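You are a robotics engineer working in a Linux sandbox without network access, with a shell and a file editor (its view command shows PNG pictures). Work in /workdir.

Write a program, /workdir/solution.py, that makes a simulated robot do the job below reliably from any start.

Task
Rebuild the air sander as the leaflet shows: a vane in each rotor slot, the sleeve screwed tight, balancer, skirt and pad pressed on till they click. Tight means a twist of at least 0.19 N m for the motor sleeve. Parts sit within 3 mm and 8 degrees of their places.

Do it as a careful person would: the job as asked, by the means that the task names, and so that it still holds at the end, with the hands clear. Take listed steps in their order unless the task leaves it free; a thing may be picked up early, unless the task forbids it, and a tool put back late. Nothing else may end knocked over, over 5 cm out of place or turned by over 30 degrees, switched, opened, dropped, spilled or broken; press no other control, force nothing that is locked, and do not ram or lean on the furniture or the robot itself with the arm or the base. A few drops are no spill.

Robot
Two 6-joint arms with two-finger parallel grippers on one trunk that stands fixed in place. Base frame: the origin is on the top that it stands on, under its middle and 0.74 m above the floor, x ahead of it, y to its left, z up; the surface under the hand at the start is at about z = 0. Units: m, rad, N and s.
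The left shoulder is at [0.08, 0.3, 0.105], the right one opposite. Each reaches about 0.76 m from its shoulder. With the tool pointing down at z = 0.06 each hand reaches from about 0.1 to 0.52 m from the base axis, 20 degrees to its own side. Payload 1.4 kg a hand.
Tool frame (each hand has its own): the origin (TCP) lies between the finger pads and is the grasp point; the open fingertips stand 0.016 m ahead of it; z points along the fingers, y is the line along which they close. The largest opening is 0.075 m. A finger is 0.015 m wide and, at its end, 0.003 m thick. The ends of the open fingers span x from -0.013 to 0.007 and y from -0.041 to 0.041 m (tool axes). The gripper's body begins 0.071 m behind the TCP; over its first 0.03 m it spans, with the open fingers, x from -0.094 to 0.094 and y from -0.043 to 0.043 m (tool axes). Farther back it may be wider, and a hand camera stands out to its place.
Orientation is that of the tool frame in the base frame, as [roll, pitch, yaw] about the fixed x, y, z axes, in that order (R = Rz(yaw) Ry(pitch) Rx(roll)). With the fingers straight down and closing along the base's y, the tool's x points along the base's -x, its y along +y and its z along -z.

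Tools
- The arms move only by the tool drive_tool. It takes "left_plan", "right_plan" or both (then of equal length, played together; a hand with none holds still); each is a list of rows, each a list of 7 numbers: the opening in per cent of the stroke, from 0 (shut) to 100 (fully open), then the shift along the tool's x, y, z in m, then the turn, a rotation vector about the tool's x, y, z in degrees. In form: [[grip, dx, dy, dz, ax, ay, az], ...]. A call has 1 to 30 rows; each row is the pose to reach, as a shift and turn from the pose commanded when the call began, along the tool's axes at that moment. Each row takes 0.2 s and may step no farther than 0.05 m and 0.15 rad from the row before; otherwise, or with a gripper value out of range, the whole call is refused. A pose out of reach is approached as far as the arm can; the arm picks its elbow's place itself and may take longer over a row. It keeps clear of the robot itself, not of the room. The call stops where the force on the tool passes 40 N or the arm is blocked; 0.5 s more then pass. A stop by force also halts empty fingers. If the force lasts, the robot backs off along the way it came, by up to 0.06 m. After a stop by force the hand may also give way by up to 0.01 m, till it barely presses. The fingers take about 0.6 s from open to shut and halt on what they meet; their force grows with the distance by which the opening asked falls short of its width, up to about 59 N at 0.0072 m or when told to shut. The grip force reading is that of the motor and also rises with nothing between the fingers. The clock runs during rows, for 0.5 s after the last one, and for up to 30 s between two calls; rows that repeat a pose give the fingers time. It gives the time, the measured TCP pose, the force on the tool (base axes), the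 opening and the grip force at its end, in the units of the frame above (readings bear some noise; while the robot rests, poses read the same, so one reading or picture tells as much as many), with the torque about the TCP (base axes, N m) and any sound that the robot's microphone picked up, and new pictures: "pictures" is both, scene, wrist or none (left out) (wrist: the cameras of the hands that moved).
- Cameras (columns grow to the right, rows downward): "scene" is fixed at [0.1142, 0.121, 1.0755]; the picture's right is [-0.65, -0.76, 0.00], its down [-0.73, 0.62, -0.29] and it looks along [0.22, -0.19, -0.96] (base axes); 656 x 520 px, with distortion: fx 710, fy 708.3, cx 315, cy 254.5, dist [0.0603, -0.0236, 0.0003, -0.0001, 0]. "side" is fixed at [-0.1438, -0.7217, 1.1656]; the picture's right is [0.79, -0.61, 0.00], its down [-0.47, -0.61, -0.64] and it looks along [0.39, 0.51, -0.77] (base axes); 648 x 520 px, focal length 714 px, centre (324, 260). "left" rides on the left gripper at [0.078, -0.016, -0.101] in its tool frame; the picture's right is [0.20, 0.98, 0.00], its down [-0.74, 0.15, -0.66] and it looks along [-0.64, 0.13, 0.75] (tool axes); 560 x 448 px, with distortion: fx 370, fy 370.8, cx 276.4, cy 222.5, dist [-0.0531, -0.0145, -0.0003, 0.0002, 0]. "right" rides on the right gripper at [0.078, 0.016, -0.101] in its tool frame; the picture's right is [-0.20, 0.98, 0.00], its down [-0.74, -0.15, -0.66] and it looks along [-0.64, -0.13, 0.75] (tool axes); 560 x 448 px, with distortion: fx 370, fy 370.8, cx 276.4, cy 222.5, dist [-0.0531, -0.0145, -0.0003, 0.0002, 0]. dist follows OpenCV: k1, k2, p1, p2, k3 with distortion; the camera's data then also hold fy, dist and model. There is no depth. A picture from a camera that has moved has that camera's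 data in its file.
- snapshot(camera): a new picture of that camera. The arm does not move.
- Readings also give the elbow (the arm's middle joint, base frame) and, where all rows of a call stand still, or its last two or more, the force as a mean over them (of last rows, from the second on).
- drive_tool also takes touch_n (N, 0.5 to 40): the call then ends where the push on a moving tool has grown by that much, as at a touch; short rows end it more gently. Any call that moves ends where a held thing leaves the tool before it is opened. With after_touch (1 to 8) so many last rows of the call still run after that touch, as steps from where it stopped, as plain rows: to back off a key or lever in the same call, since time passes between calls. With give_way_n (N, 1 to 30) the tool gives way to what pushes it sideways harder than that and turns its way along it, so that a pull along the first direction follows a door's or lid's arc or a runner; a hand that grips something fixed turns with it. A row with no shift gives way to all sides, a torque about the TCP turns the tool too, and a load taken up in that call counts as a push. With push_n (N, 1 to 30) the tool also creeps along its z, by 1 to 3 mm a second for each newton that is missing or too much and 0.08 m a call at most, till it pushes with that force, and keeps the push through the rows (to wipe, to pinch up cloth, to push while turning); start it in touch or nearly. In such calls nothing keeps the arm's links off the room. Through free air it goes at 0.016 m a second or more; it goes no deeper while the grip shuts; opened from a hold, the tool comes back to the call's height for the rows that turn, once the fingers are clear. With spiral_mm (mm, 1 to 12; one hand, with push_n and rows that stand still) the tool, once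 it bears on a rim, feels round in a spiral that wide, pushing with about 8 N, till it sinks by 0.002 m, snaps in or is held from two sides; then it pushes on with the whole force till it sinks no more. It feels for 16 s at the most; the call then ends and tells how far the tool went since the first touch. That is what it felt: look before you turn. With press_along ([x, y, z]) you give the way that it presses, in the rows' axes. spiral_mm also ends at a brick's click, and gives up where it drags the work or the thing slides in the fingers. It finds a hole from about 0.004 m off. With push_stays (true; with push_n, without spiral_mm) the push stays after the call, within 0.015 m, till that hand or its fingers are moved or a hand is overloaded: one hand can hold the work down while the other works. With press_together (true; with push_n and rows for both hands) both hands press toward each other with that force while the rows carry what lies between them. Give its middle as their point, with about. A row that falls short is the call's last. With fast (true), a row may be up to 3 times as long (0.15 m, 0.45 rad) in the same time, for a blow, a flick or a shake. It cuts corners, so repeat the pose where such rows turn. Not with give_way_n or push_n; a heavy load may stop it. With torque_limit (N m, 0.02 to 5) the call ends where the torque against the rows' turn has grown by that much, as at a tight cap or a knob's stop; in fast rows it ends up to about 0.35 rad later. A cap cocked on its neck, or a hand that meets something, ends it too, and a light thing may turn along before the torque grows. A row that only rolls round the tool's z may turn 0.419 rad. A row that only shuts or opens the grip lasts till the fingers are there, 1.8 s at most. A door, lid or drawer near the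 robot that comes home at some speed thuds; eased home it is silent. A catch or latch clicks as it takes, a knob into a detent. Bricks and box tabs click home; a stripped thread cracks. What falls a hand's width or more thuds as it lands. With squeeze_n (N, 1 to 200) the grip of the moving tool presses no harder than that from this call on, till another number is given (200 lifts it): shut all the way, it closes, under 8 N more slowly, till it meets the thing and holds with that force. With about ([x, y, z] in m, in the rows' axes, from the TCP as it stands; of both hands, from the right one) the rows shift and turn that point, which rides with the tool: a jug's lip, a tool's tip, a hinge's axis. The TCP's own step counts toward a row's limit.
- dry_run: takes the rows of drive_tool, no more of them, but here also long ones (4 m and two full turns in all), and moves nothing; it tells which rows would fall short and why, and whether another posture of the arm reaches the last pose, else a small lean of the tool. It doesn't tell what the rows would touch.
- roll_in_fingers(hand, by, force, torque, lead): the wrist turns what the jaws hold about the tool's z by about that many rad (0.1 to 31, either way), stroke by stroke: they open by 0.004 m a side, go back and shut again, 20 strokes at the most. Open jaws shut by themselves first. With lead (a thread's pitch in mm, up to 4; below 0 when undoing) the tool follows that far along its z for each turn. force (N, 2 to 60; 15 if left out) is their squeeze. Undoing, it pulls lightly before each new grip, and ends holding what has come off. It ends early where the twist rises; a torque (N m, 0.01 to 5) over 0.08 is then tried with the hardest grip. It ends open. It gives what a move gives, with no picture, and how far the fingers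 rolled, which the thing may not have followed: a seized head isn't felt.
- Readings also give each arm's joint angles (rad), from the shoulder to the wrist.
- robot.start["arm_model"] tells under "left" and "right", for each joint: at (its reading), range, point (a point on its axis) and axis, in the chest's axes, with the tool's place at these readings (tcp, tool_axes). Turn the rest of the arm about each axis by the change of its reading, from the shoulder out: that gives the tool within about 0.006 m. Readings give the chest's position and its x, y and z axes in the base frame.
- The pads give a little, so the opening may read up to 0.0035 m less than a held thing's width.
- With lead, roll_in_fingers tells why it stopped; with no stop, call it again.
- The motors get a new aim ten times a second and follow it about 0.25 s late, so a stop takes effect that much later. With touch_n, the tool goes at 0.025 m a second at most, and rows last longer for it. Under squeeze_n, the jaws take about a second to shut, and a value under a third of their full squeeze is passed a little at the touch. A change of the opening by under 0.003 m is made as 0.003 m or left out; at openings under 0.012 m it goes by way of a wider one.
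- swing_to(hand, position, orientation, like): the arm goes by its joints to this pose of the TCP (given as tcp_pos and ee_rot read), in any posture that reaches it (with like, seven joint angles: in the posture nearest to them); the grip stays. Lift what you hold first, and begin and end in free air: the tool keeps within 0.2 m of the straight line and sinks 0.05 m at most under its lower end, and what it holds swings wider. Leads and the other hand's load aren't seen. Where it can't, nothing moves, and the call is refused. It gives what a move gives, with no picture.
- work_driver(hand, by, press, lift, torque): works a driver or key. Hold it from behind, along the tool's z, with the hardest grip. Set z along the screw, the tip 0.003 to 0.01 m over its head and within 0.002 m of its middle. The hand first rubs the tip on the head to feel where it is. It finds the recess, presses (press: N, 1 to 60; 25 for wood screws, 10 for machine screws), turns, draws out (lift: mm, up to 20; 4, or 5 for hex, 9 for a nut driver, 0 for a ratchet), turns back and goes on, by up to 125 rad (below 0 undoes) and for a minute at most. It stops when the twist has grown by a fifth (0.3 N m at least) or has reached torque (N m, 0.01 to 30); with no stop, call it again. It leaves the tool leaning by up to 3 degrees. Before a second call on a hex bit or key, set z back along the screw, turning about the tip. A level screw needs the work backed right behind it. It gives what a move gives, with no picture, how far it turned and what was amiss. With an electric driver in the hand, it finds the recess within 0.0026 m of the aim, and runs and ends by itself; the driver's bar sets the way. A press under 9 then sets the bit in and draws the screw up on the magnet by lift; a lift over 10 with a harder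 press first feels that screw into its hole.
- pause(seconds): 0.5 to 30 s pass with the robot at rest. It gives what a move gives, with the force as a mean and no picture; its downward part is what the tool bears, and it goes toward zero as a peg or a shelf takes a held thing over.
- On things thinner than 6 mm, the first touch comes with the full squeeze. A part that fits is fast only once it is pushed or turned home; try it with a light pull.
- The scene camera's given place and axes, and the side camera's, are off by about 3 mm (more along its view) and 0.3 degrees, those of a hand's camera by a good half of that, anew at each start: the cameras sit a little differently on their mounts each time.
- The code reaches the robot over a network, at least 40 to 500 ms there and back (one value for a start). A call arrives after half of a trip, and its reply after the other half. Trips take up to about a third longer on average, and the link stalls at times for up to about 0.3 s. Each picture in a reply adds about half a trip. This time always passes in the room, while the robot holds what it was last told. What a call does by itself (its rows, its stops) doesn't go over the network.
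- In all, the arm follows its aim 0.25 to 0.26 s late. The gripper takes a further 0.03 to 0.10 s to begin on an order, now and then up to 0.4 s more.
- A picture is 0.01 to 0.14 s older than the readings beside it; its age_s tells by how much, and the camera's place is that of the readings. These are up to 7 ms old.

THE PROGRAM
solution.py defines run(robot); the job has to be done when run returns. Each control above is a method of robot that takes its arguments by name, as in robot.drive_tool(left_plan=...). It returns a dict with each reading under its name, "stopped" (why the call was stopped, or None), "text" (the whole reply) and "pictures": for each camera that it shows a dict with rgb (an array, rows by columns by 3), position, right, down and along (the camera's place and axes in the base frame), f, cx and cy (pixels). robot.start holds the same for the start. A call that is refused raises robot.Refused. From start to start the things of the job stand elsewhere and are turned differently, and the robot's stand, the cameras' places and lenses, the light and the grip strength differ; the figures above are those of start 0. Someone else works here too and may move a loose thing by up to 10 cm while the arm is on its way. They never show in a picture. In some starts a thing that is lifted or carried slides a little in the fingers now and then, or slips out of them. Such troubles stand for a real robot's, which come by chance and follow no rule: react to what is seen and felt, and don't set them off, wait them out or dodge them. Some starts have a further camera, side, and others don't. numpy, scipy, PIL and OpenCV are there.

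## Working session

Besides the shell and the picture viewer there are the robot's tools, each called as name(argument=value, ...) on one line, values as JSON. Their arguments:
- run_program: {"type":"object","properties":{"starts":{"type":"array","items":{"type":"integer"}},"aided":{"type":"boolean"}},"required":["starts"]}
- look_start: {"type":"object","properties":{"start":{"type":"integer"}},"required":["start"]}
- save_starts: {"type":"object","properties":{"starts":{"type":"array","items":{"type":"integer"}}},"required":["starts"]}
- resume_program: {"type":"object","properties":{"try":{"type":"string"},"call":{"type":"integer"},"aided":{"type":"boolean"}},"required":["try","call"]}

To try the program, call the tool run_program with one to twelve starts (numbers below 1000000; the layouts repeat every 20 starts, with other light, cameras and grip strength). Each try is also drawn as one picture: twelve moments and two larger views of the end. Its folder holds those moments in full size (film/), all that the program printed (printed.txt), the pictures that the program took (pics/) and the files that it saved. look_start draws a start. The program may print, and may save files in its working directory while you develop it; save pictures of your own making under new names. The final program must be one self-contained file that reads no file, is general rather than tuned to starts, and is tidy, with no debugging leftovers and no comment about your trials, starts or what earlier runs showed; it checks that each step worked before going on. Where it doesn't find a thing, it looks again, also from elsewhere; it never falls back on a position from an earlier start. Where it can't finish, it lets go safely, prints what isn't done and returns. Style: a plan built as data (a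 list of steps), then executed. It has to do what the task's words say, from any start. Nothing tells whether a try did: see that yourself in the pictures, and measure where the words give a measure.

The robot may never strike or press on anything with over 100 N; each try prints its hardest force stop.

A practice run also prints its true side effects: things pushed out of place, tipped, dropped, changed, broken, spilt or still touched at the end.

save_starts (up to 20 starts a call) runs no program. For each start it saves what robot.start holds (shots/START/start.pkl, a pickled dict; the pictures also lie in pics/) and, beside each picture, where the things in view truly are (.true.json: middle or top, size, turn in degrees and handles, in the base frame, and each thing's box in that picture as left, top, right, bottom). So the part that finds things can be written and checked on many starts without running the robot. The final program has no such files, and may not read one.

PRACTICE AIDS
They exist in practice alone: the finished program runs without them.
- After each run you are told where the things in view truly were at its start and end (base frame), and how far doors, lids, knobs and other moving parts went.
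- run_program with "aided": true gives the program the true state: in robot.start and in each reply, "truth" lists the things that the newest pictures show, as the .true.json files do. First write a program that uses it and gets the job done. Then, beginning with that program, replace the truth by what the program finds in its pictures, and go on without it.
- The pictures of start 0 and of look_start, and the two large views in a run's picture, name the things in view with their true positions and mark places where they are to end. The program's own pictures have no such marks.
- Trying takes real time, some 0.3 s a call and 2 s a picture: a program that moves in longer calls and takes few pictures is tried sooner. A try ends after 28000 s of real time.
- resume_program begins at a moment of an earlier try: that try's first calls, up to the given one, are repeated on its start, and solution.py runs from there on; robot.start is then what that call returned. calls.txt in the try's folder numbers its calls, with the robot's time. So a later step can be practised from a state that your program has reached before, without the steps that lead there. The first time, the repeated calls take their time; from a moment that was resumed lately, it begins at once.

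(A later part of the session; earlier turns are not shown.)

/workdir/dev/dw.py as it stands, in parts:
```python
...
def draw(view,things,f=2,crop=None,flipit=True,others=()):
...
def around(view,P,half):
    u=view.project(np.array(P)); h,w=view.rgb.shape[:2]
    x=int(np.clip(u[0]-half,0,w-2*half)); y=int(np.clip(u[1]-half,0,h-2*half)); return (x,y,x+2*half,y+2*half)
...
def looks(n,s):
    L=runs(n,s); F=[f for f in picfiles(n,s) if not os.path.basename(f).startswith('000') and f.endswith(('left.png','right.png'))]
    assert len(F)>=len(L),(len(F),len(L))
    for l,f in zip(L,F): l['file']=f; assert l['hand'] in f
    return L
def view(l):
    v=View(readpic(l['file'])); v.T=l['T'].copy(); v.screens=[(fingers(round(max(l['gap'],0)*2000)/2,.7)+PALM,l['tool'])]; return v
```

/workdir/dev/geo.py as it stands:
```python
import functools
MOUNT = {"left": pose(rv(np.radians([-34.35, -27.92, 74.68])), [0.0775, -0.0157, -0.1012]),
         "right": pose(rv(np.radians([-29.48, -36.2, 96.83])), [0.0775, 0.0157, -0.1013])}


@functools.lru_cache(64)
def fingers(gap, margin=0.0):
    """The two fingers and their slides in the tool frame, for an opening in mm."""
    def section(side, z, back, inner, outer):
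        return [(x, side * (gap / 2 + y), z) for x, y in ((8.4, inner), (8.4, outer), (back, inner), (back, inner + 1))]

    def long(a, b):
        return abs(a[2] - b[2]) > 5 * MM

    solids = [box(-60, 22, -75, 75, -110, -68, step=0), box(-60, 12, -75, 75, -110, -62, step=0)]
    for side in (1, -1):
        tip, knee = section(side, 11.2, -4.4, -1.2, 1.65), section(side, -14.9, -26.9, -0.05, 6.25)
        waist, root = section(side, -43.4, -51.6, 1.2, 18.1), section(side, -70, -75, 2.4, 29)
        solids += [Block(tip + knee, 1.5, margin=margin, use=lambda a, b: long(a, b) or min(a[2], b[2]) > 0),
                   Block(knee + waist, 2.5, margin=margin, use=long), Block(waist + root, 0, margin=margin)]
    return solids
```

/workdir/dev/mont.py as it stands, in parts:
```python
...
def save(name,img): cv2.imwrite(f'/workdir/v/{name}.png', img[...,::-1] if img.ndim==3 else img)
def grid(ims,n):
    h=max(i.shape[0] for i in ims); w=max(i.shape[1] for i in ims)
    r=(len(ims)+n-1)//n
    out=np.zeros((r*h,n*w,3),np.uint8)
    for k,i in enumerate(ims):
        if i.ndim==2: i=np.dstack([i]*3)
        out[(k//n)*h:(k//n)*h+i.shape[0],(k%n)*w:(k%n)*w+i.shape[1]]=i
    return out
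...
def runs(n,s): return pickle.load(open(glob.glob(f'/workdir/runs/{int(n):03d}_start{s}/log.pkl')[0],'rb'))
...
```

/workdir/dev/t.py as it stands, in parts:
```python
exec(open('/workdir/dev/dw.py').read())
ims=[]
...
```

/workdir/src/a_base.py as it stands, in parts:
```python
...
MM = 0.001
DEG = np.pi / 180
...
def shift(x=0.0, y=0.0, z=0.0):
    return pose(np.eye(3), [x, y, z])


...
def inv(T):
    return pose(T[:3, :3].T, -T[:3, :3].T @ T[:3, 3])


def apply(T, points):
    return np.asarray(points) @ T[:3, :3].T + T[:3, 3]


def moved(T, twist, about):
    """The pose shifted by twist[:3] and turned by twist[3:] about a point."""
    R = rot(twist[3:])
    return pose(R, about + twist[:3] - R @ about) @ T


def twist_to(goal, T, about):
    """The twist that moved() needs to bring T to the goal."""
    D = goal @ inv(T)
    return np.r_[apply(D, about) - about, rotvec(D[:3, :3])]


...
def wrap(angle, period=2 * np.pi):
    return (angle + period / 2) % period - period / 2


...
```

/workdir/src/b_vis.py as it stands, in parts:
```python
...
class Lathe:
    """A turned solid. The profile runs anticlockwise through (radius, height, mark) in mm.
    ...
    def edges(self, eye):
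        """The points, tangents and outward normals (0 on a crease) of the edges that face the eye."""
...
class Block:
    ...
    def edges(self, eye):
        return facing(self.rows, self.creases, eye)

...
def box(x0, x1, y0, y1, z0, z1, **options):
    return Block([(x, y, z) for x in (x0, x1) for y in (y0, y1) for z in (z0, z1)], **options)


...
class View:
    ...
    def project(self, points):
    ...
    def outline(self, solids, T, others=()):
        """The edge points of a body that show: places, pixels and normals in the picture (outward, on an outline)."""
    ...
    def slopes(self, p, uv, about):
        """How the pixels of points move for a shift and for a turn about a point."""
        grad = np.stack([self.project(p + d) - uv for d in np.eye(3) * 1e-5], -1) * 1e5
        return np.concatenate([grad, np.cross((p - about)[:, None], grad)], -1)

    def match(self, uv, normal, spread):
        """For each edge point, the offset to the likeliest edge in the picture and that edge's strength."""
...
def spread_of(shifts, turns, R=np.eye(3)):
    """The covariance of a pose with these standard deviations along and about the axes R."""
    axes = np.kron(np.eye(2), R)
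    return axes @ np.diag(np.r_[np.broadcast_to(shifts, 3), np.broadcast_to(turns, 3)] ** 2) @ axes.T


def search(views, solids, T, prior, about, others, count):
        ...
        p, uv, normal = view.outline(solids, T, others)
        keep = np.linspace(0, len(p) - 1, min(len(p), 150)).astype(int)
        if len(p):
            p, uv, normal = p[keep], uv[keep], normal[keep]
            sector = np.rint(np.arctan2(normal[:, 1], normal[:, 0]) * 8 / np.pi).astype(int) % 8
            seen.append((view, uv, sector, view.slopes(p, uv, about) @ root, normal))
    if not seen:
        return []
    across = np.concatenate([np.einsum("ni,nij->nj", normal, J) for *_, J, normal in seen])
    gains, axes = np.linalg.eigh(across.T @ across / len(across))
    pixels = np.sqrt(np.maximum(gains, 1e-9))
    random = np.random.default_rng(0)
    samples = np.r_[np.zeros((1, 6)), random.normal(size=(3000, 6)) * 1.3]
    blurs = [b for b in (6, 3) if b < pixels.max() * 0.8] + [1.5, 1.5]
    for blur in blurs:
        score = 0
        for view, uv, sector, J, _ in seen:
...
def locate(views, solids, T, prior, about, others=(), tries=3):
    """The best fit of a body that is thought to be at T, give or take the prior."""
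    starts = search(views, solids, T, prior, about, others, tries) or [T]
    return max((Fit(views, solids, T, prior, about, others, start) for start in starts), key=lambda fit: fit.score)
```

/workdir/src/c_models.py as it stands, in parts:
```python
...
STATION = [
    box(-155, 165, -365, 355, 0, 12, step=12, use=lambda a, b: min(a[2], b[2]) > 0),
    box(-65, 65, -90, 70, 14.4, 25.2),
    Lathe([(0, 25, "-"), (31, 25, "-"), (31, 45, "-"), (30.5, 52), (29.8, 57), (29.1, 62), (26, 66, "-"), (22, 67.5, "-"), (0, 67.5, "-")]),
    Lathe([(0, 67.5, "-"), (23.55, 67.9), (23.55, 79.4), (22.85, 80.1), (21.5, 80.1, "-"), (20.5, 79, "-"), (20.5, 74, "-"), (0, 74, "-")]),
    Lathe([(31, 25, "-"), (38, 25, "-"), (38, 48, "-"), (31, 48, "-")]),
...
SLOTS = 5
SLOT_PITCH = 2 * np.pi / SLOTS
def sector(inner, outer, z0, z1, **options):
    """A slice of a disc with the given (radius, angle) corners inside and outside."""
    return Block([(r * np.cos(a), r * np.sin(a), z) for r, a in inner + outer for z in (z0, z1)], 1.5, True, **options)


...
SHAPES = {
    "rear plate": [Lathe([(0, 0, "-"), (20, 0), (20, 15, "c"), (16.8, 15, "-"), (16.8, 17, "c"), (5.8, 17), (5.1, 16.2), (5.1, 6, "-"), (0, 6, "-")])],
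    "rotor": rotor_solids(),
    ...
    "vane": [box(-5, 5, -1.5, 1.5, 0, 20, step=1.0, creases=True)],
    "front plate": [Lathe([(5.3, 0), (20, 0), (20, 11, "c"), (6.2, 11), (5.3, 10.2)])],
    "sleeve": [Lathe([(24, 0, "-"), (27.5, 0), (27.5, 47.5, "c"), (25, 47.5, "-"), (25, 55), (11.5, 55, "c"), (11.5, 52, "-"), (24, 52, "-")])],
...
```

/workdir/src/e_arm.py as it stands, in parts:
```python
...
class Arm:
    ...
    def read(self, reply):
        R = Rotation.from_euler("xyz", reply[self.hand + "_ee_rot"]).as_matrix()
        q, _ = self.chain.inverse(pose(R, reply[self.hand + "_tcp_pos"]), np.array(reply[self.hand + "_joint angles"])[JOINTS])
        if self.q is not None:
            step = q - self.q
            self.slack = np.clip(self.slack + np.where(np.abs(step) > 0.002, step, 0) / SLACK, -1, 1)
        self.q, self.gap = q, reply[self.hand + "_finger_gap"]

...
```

View /workdir/v/a.png

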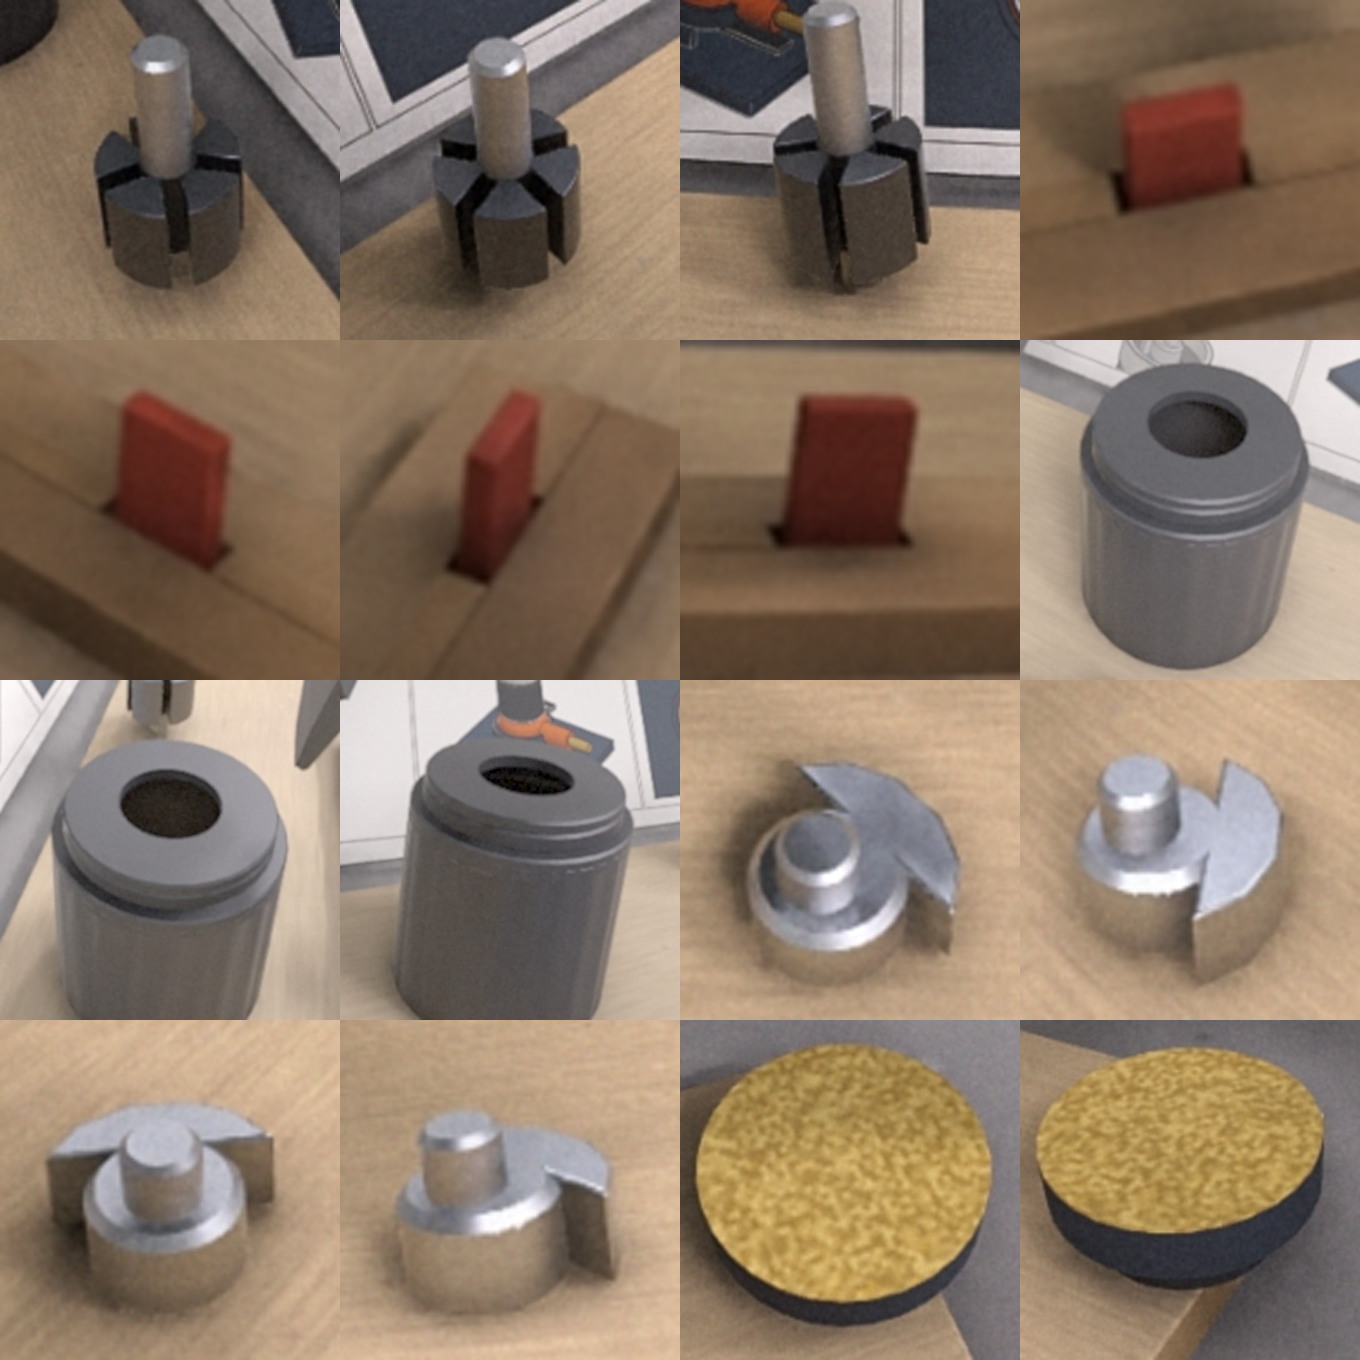

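```bash
cd /workdir/dev; sed -n 25,70p dv.py; cat b1.py | head -40; python3 - <<'E'
from mont import *
L=runs(8,0)
seen={}
for l in L:
    for k,v in l['truth'].items(): seen[k]=v[0]
for k,v in seen.items(): print(v)
E
```

```text
            if key not in cache: cache[key]=[build(G,key)]+[build(dict(G,**{k:G[k]+.01}),key) for k in free]
            return cache[key]
        m=n+1
        A=np.eye(m)/gsig**2; b=np.array([(G0[k]-G[k]) for k in free]+[0])/gsig**2; keep=[]; sup=0;cnt=0
        if not bias: A[n,n]=1e9
        for g in groups:
            info=np.linalg.inv(g['prior']); D=g['T']@inv(g['T0']); ab=g['about']
            H=info.copy(); c=-info@np.r_[apply(D,ab)-ab,lg(D[:3,:3])]; B=np.zeros((6,m)); gs=0;gc=0
            for view,key,others in g['shots']:
                S=mk(key); p,uv,nm,o,idx=view.outline(S[0],g['T'],others)
                if len(p)<5: continue
                off,w=view.match(uv,nm,sp); J=view.slopes(p,uv,nm,ab)
                gs+=(w*np.exp(-.5*(off/.8)**2)).sum(); gc+=len(p)
                w=w/(1+(off/sp)**2)/(1+.25*sp**2)
                eye=apply(inv(g['T']),view.eye); loc=apply(inv(g['T']),p); Jg=np.zeros((len(p),m))
                for j in range(n):
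                    q=np.concatenate([s.edges(eye)[0] for s in S[j+1]]); d,k=cKDTree(q).query(loc)
                    Jg[:,j]=np.where(d<1e-4,((view.project(apply(g['T'],q[k]))-uv)*nm).sum(1)/.01,0)
                la=view.sample((uv+nm*(off[:,None]+1.5))[None])[0].mean(1); lb=view.sample((uv+nm*(off[:,None]-1.5))[None])[0].mean(1)
                Jg[:,n]=(la-lb)/(la+lb+1)
                H+=J.T*w@J; c+=J.T@(w*off); B+=J.T*w@Jg; A+=Jg.T*w@Jg; b+=Jg.T@(w*off)
            Hi=np.linalg.inv(H); A-=B.T@Hi@B; b-=B.T@Hi@c; keep.append((Hi,c,B)); g['q']=gs/max(gc,1); g['n']=gc; g['C']=Hi; sup+=gs;cnt+=gc
        x=np.linalg.solve(A,b)
        for k,d in zip(free,x): G[k]+=d
        for g,(Hi,c,B) in zip(groups,keep): g['T']=moved(g['T'],Hi@(c-B@x),g['about'])
        if verbose: print(sp,round(sup/cnt,3),'bias %.2f'%x[n])
    sd=np.sqrt(np.diag(np.linalg.inv(A)))
    print(', '.join(f'{k}={G[k]:.2f}(±{s:.2f})' for k,s in zip(free,sd)))
    return G
exec(open('/workdir/dev/geo.py').read())
def fitmount(d,h):
    v=View(d['pictures'][h]); v.T=MOUNT[h].copy()
    T,q,n,C=fit([v],fingers(round(d[h+'_finger_gap']*1000,1)),np.eye(4),prior=np.diag([.0017]*3+[.003]*3)**2,about=v.eye.copy(),spreads=(8,6,4,3,2,1.4,1,.7))
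    return inv(T)@MOUNT[h]
def views(rec):
    Mo={h:fitmount(rec[0][2],h) for h in MOUNT}; out=[]; last=None
    for i,(n,k,r) in enumerate(rec):
        if r and 'time' in r: last=r
        for h,p in (r or {}).get('pictures',{}).items():
            if h in Mo:
                v=View(p); v.own=[(fingers(round(last[h+'_finger_gap']*1000,1),.7),inv(Mo[h]))]; v.hand=h; v.reply=last; v.mount=Mo[h]; v.call=i; v.tag=k.get('_tag'); out.append(v)
    return out
def origin(rec):
    for n,k,r in rec:
        for t in (r or {}).get('truth',[]):
            if t['name']=='sander work board': return shift(t['centre'][0]-.005,t['centre'][1]+.005,0)
from dw import *
def sector(r0,r1,a0,a1,z0,z1,n=5,**k):
    P=[(r1*np.cos(a),r1*np.sin(a)) for a in np.linspace(a0,a1,n)]+[(r0*np.cos(a),r0*np.sin(a)) for a in (a0,a1)]
    return Block([(x,y,z) for x,y in P for z in (z0,z1)],**k)
def rotor(g,key=None):
    S=[Lathe([(0,g['z1'],'-'),(g['sr'],g['z1']),(g['sr'],55.3),(g['sr']-.7,56,'c'),(0,56,'-')]),Lathe([(0,0,'-'),(3.3,0),(g['br'],.7),(g['br'],g['z0'],'-'),(0,g['z0'],'-')]),
       Lathe([(0,g['z0'],'-'),(4.5,g['z0'],'-'),(4.5,g['z1'],'-'),(0,g['z1'],'-')])]
    w=g['w']/2; R=g['R']
    for k in range(5):
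        a0=k*72*DEG; P=[(R*np.cos(a),R*np.sin(a)) for a in np.linspace(a0+np.arcsin(w/R),a0+72*DEG-np.arcsin(w/R),5)]
        r=w/np.sin(36*DEG); P+=[(r*np.cos(a0+36*DEG),r*np.sin(a0+36*DEG))]
        S.append(Block([(x,y,z) for x,y in P for z in (g['z0'],g['z1'])],step=1.5,creases=True,use=lambda a,b: abs(a[2]-b[2])<1e-6 or min(abs(wrap(np.arctan2(a[1],a[0]),72*DEG)),1)<12*DEG))
    return S
M={'rear end plate':(lambda g,k=None:[Lathe([(0,0,'-'),(20,0),(20,g['h'],'c'),(g['r'],g['h'],'-'),(g['r'],g['H'],'c'),(g['b1'],g['H'],'c'),(g['b'],g['H']-1,'c'),(g['b'],6,'-'),(0,6,'-')])],dict(h=14,r=17.3,H=17,b1=5.2,b=4.3),17),
'front end plate':(lambda g,k=None:[Lathe([(g['b'],0),(20,0),(20,g['H'],'c'),(g['b1'],g['H'],'c'),(g['b'],g['H']-1,'c')])],dict(H=11,b1=6,b=5),11),
'motor cylinder':(lambda g,k=None:[Lathe([(g['b'],0),(20,0),(20,g['H'],'c'),(g['b'],g['H'],'c')])],dict(H=22,b=17.4),22),
'motor sleeve':(lambda g,k=None:[Lathe([(24,0,'-'),(27.5,0),(27.5,g['h'],'c'),(g['r'],g['h'],'-'),(g['r'],g['H'],'c'),(g['b'],g['H'],'c'),(g['b'],51,'-'),(24,51,'-')])],dict(h=48,r=25.5,H=55,b=11.5),55),
'dust skirt':(lambda g,k=None:[Lathe([(g['b'],0),(28.5,0),(28.5,g['H'],'c'),(g['b'],g['H'],'c')])],dict(H=18,b=25.5),18),
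'sanding pad':(lambda g,k=None:[Lathe([(0,0,'-'),(g['r'],0),(g['r'],g['h'],'-'),(25,g['h']),(25,22,'c'),(0,22,'-')])],dict(h=11,r=19),22),
'rotor':(rotor,dict(z0=10,z1=30,sr=4.5,br=4,w=3.6,R=14),56),
'balancer':(lambda g,k=None:[Lathe([(0,0,'-'),(g['R'],0),(g['R'],g['h']-1,'c'),(g['R']-1,g['h'],'c'),(0,g['h'],'-')]),Lathe([(0,g['h'],'-'),(g['r'],g['h']),(g['r'],19.3),(g['r']-.7,20,'c'),(0,20,'-')],shift(g['e']*MM)),
     sector(8,g['W'],np.pi-g['a']*.1,np.pi+g['a']*.1,g['z0'],g['h'],7,step=1.5,creases=True,use=lambda a,b:np.hypot(*a[:2])>.012 or np.hypot(*b[:2])>.012)],dict(R=10,h=12,r=4.5,e=2.5,W=17,a=10.5,z0=1),20)}
if __name__=='__main__':
    rec=run(3); V=views(rec); tr={t['name']:t for t in rec[0][2]['truth']}
    P={v.call:v for v in V}; ims=[]
    for name,calls in [('rear end plate',(28,)),('front end plate',(30,)),('motor cylinder',(44,)),('motor sleeve',(40,38)),('dust skirt',(34,42)),('sanding pad',(36,42)),('rotor',(38,40)),('balancer',(32,28))]:
        f,G,H=M[name]; t=tr[name]; groups=[]
        for c in calls:
            v=P[c]; best=None
            for yaw in (np.arange(0,360,20) if name=='balancer' else np.arange(0,72,12) if name=='rotor' else [0]):
                T=pose(rot([t['tilt']*DEG,0,0])@rot([0,0,yaw*DEG]),t['centre'])@shift(z=-H/2*MM); ab=np.array(t['centre'])
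                d=slide(v,f(G),T,40); T=moved(T,np.r_[v.T[:3,:2]@(d/v.f)*np.linalg.norm(ab-v.eye),0,0,0],ab)
                T,q,n,_=fit([v],f(G),T,about=ab,prior=np.diag([.01]*3+[.05,.05,.3])**2)
                if best is None or q>best[0]: best=q,T
            groups.append(dict(T=best[1],prior=np.diag([.01]*3+[.1,.1,.3])**2,about=ab,shots=[(v,None,[])]))
        print(name); bundle(G,list(G),groups,f,[2,2,1.5,1.5,1,1,.7,.7],verbose=False,gsig=1.5); print([round(g['q'],2) for g in groups])
        for g in groups[:1 if name not in('rotor','balancer','sanding pad','motor sleeve') else 2]:
            v=g['shots'][0][0]; c=apply(g['T'],[0,0,H/2*MM]); half=int(f(G)[0].reach*0+max(t['size'])*.62*370/np.linalg.norm(c-v.eye))
            ims.append(draw(v,[(f(G),g['T'])],175/half,around(v,c,half)))
    save('a',grid(ims,4))
{'name': 'rear end plate', 'centre': [0.256, -0.159, 0.021], 'size': [0.04, 0.04, 0.017], 'yaw': -102.0, 'tilt': 0, 'foot_top_z': [0.012, 0.029]}
{'name': 'rotor', 'centre': [0.5, -0.097, 0.04], 'size': [0.028, 0.028, 0.056], 'yaw': 109.0, 'tilt': 0, 'foot_top_z': [0.012, 0.068]}
{'name': 'motor cylinder', 'centre': [0.331, 0.326, 0.023], 'size': [0.04, 0.04, 0.022], 'yaw': -84.0, 'tilt': 0, 'foot_top_z': [0.012, 0.034]}
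{'name': 'vane', 'centre': [0.465, 0.28, 0.022], 'size': [0.01, 0.003, 0.02], 'yaw': -90.0, 'tilt': 0, 'foot_top_z': [0.012, 0.032]}
{'name': 'front end plate', 'centre': [0.235, -0.007, 0.018], 'size': [0.04, 0.04, 0.011], 'yaw': -139.0, 'tilt': 0, 'foot_top_z': [0.012, 0.023]}
{'name': 'motor sleeve', 'centre': [0.481, 0.01, 0.039], 'size': [0.055, 0.055, 0.055], 'yaw': -32.0, 'tilt': 0, 'foot_top_z': [0.012, 0.067]}
{'name': 'balancer', 'centre': [0.368, -0.244, 0.022], 'size': [0.026, 0.03, 0.02], 'yaw': 132.0, 'tilt': 0, 'foot_top_z': [0.012, 0.032]}
{'name': 'dust skirt', 'centre': [0.376, -0.388, 0.019], 'size': [0.057, 0.057, 0.018], 'yaw': 117.0, 'tilt': 21, 'foot_top_z': [-0.003, 0.04]}
{'name': 'sanding pad', 'centre': [0.484, -0.369, 0.023], 'size': [0.05, 0.05, 0.022], 'yaw': 1.0, 'tilt': 0, 'foot_top_z': [0.012, 0.034]}
{'name': 'clamped sander body', 'centre': [0.36, -0.027, 0.046], 'size': [0.164, 0.13, 0.068], 'yaw': -90.0, 'tilt': 0, 'foot_top_z': [0.012, 0.08]}
{'name': 'sander work board', 'centre': [0.365, -0.02, 0.012], 'size': [0.72, 0.32, 0.024], 'yaw': -90.0, 'tilt': 0, 'foot_top_z': [0.0, 0.024]}
{'name': 'leaflet', 'centre': [0.646, 0.005, 0.133], 'size': [0.42, 0.193, 0.265], 'yaw': -91.0, 'tilt': 0, 'foot_top_z': [0.0, 0.265]}
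```

```bash
cd /workdir/dev; cat > b2.py <<'E'
exec(open('/workdir/dev/dw.py').read())
from scipy.spatial import cKDTree
def rotor(g):
    def shows(a, b): return a[2] == b[2] or abs(wrap(np.arctan2(a[1], a[0]), SLOT_PITCH)) < 0.2
    half = np.arcsin(g['w']/2 / g['R'])
    lobes = [sector([(g['wi']/2/np.sin(36*DEG), a + SLOT_PITCH / 2)], [(g['R'], a + b) for b in np.linspace(half, SLOT_PITCH - half, 5)], g['z0'], g['z1'], use=shows) for a in np.arange(SLOTS) * SLOT_PITCH]
    return lobes + [Lathe([(0, 0, "-"), (g['br']-.8, 0), (g['br'], 0.8), (g['br'], g['z0'], "-"), (g['sr'], g['z1']), (g['sr'], 56-g['c'], "c"), (g['sr']-g['c'], 56), (0, 56, "-")])]
def bal(g):
    weight = sector([], [(g['W'], np.pi + a) for a in np.linspace(-g['a']/10, g['a']/10, 5)], g['z0'], g['h2'])
    return [Lathe([(5, 0, "-"), (g['R'], 0), (g['R'], g['h']-g['c'], "c"), (g['R']-g['c'], g['h']), (0, g['h'], "-"), (0, 9, "-"), (5, 9, "-")]), weight,
            Lathe([(0, g['h'], "-"), (g['r'], g['h']), (g['r'], 20-g['c2'], "c"), (g['r']-g['c2'], 20), (0, 20, "-")], shift(g['e'] * MM))]
M={'rear plate':(lambda g:[Lathe([(0,0,'-'),(g['R'],0),(g['R'],g['h'],'c'),(g['r'],g['h'],'-'),(g['r'],g['H'],'c'),(g['b1'],g['H'],'c'),(g['b'],g['H']-1,'c'),(g['b'],6,'-'),(0,6,'-')])],dict(R=20,h=14.5,r=17,H=17,b1=5.6,b=4.6)),
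'front plate':(lambda g:[Lathe([(g['b'],0),(g['R'],0),(g['R'],g['H'],'c'),(g['b1'],g['H'],'c'),(g['b'],g['H']-1,'c')])],dict(R=20,H=11,b1=6.2,b=5.2)),
'cylinder':(lambda g:[Lathe([(g['b'],0),(g['R'],0),(g['R'],g['H'],'c'),(g['b'],g['H'],'c')])],dict(R=20,H=22,b=17.2)),
'sleeve':(lambda g:[Lathe([(24,0,'-'),(g['R'],0),(g['R'],g['h'],'c'),(g['r'],g['h'],'-'),(g['r'],g['H'],'c'),(g['b'],g['H'],'c'),(g['b'],g['l']),(24,52,'-')])],dict(R=27.5,h=47.5,r=25,H=55,b=11.5,l=52)),
'skirt':(lambda g:[Lathe([(g['b'],0),(g['R'],0),(g['R'],g['H'],'c'),(g['b'],g['H'],'c')])],dict(R=28.5,H=18,b=25.2)),
'pad':(lambda g:[Lathe([(0,0,'-'),(g['r'],0),(g['r'],g['h'],'-'),(g['R'],g['h']),(g['R'],g['H'],'c'),(0,g['H'],'-')])],dict(R=25,h=11.6,r=17.5,H=22)),
'rotor':(rotor,dict(z0=10,z1=30,sr=4.8,br=4.5,w=3.8,wi=3.8,R=14,c=.8)),
'balancer':(bal,dict(R=10,h=12,h2=12,r=4.6,e=2.5,W=17,a=10.5,z0=1,c=1,c2=.8)),
'vane':(lambda g:[box(-g['a'],g['a'],-g['b'],g['b'],0,g['H'],step=1.,creases=True)],dict(a=5,b=1.5,H=20))}
LL={s:looks(8,s) for s in (0,3,9)}
ims=[]
for kind in sys.argv[1:]:
    f,G=M[kind]; G=dict(G); free=list(G); G0=dict(G); groups=[]; shots=[]
    for s,L in LL.items():
        ls=[l for l in L if l.get('tag')==kind and l['quality']>.5]
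        if not ls: continue
        T=[p[1] for p in ls[0]['parts'] if p[0]==kind][0]; c=apply(T,[0,0,.01]); V=[view(l) for l in ls]
        if s==3 and kind=='rotor' or s==9 and kind=='rotor': continue
        from_truth=[t for l in ls for t in l['truth'].get({'skirt':'dust skirt','pad':'sanding pad','cylinder':'motor cylinder'}.get(kind,kind),[])]
        tilt=from_truth[0]['tilt'] if from_truth else 0
        if c[2]<.015 and not tilt: continue
        others=[(STATION,np.eye(4))]
        pr=spread_of([.001,.001,.003 if tilt else .0004],[.003+tilt*DEG*.7]*2+[.03])
        if not tilt: T[2,3]=.012
        F=locate(V,f(G),T,pr,c,others)
        groups.append(dict(T=F.T,T0=T if not tilt else F.T,prior=pr,c=c))
        shots+=[dict(v=v,T0=v.T.copy(),g=len(groups)-1) for v in V]
    n=len(free); N=n+6*len(groups)+6*len(shots)
    for sp in (2,1.5,1,1,.7,.7,.7):
        S=[f(G)]+[f(dict(G,**{k:G[k]+.01})) for k in free]; H=np.zeros((N,N)); b=np.zeros(N); sup=cnt=0
        H[:n,:n]=np.eye(n); b[:n]=[G0[k]-G[k] for k in free]
        for i,g in enumerate(groups):
            s=slice(n+6*i,n+6*i+6); I=np.linalg.inv(g['prior']); H[s,s]+=I; b[s]+=I@twist_to(g['T0'],g['T'],g['c'])
        for i,sh in enumerate(shots):
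            v=sh['v']; g=groups[sh['g']]; sc=slice(n+6*len(groups)+6*i,n+6*len(groups)+6*i+6); sg=slice(n+6*sh['g'],n+6*sh['g']+6)
            I=np.linalg.inv(spread_of(.0007,.003)); H[sc,sc]+=I; b[sc]+=I@twist_to(sh['T0'],v.T,v.eye)
            for so,T,oth in ((S[0],g['T'],[(STATION,np.eye(4))]),(STATION,np.eye(4),[(S[0],g['T'])])):
                p,uv,nm=v.outline(so,T,oth)
                if len(p)<3: continue
                off,w=v.match(uv,nm,sp); J=np.zeros((len(p),N))
                J[:,sc]=-np.einsum('ni,nij->nj',nm,v.slopes(p,uv,v.eye))
                if so is not STATION:
                    sup+=(w*np.exp(-.5*(off/.8)**2)).sum(); cnt+=len(p)
                    J[:,sg]=np.einsum('ni,nij->nj',nm,v.slopes(p,uv,g['c']))
                    eye=apply(inv(T),v.eye); loc=apply(inv(T),p)
                    for j in range(n):
                        q=np.concatenate([x.edges(eye)[:,0] for x in S[j+1]]); d,k=cKDTree(q).query(loc)
                        J[:,j]=np.where(d<1e-4,((v.project(apply(T,q[k]))-uv)*nm).sum(1)/.01,0)
                w=w/(1+(off/sp)**2)/(1+.25*sp**2); H+=J.T*w@J; b+=J.T@(w*off)
        x=np.linalg.solve(H,b)
        for k,d in zip(free,x): G[k]+=d
        for i,g in enumerate(groups): g['T']=moved(g['T'],x[n+6*i:n+6*i+6],g['c'])
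        for i,sh in enumerate(shots): sh['v'].T=moved(sh['v'].T,x[n+6*len(groups)+6*i:][:6],sh['v'].eye.copy())
    sd=np.sqrt(np.diag(np.linalg.inv(H)))
    print(kind,len(shots),'q %.2f'%(sup/cnt),', '.join(f'{k}={G[k]:.2f}(±{s:.2f})' for k,s in zip(free,sd)))
    for sh in shots[:2]:
        v=sh['v']; g=groups[sh['g']]; so=f(G); h=max(x.cloud[:,2].max() for x in so); c=apply(g['T'],[0,0,h/2]); half=int(max(np.linalg.norm(x.cloud-[0,0,h/2],axis=1).max() for x in so)*1.15*370/np.linalg.norm(c-v.eye))
        ims.append(draw(v,[(so,g['T'])],165/half,around(v,c,half),others=[(STATION,np.eye(4))]))
save('a',grid(ims,4))
E
python3 b2.py "rear plate" "front plate" cylinder sleeve skirt pad rotor balancer vane
```

```text
rear plate 12 q 0.57 R=19.57(±0.03), h=14.55(±0.08), r=16.81(±0.04), H=16.85(±0.08), b1=5.21(±0.05), b=4.47(±0.06)
front plate 8 q 0.39 R=19.91(±0.05), H=10.15(±0.09), b1=5.99(±0.11), b=5.48(±0.10)
cylinder 8 q 0.43 R=19.85(±0.04), H=21.54(±0.10), b=17.04(±0.04)
sleeve 8 q 0.55 R=27.41(±0.05), h=48.24(±0.17), r=24.44(±0.05), H=54.65(±0.15), b=11.81(±0.04), l=52.00(±0.19)
skirt 9 q 0.75 R=28.56(±0.06), H=17.24(±0.06), b=24.88(±0.06)
pad 10 q 0.71 R=25.24(±0.05), h=11.20(±0.17), r=17.78(±0.16), H=21.45(±0.16)
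rotor 3 q 0.56 z0=10.37(±0.39), z1=30.02(±0.34), sr=5.07(±0.06), br=4.53(±0.52), w=3.95(±0.11), wi=3.84(±0.28), R=14.01(±0.06), c=0.91(±0.37)
balancer 8 q 0.50 R=9.91(±0.06), h=11.86(±0.19), h2=11.62(±0.15), r=4.92(±0.05), e=1.61(±0.10), W=16.39(±0.08), a=11.08(±0.06), z0=0.17(±0.17), c=1.53(±0.16), c2=1.10(±0.16)
vane 7 q 0.60 a=5.04(±0.04), b=1.47(±0.05), H=19.46(±0.29)
```

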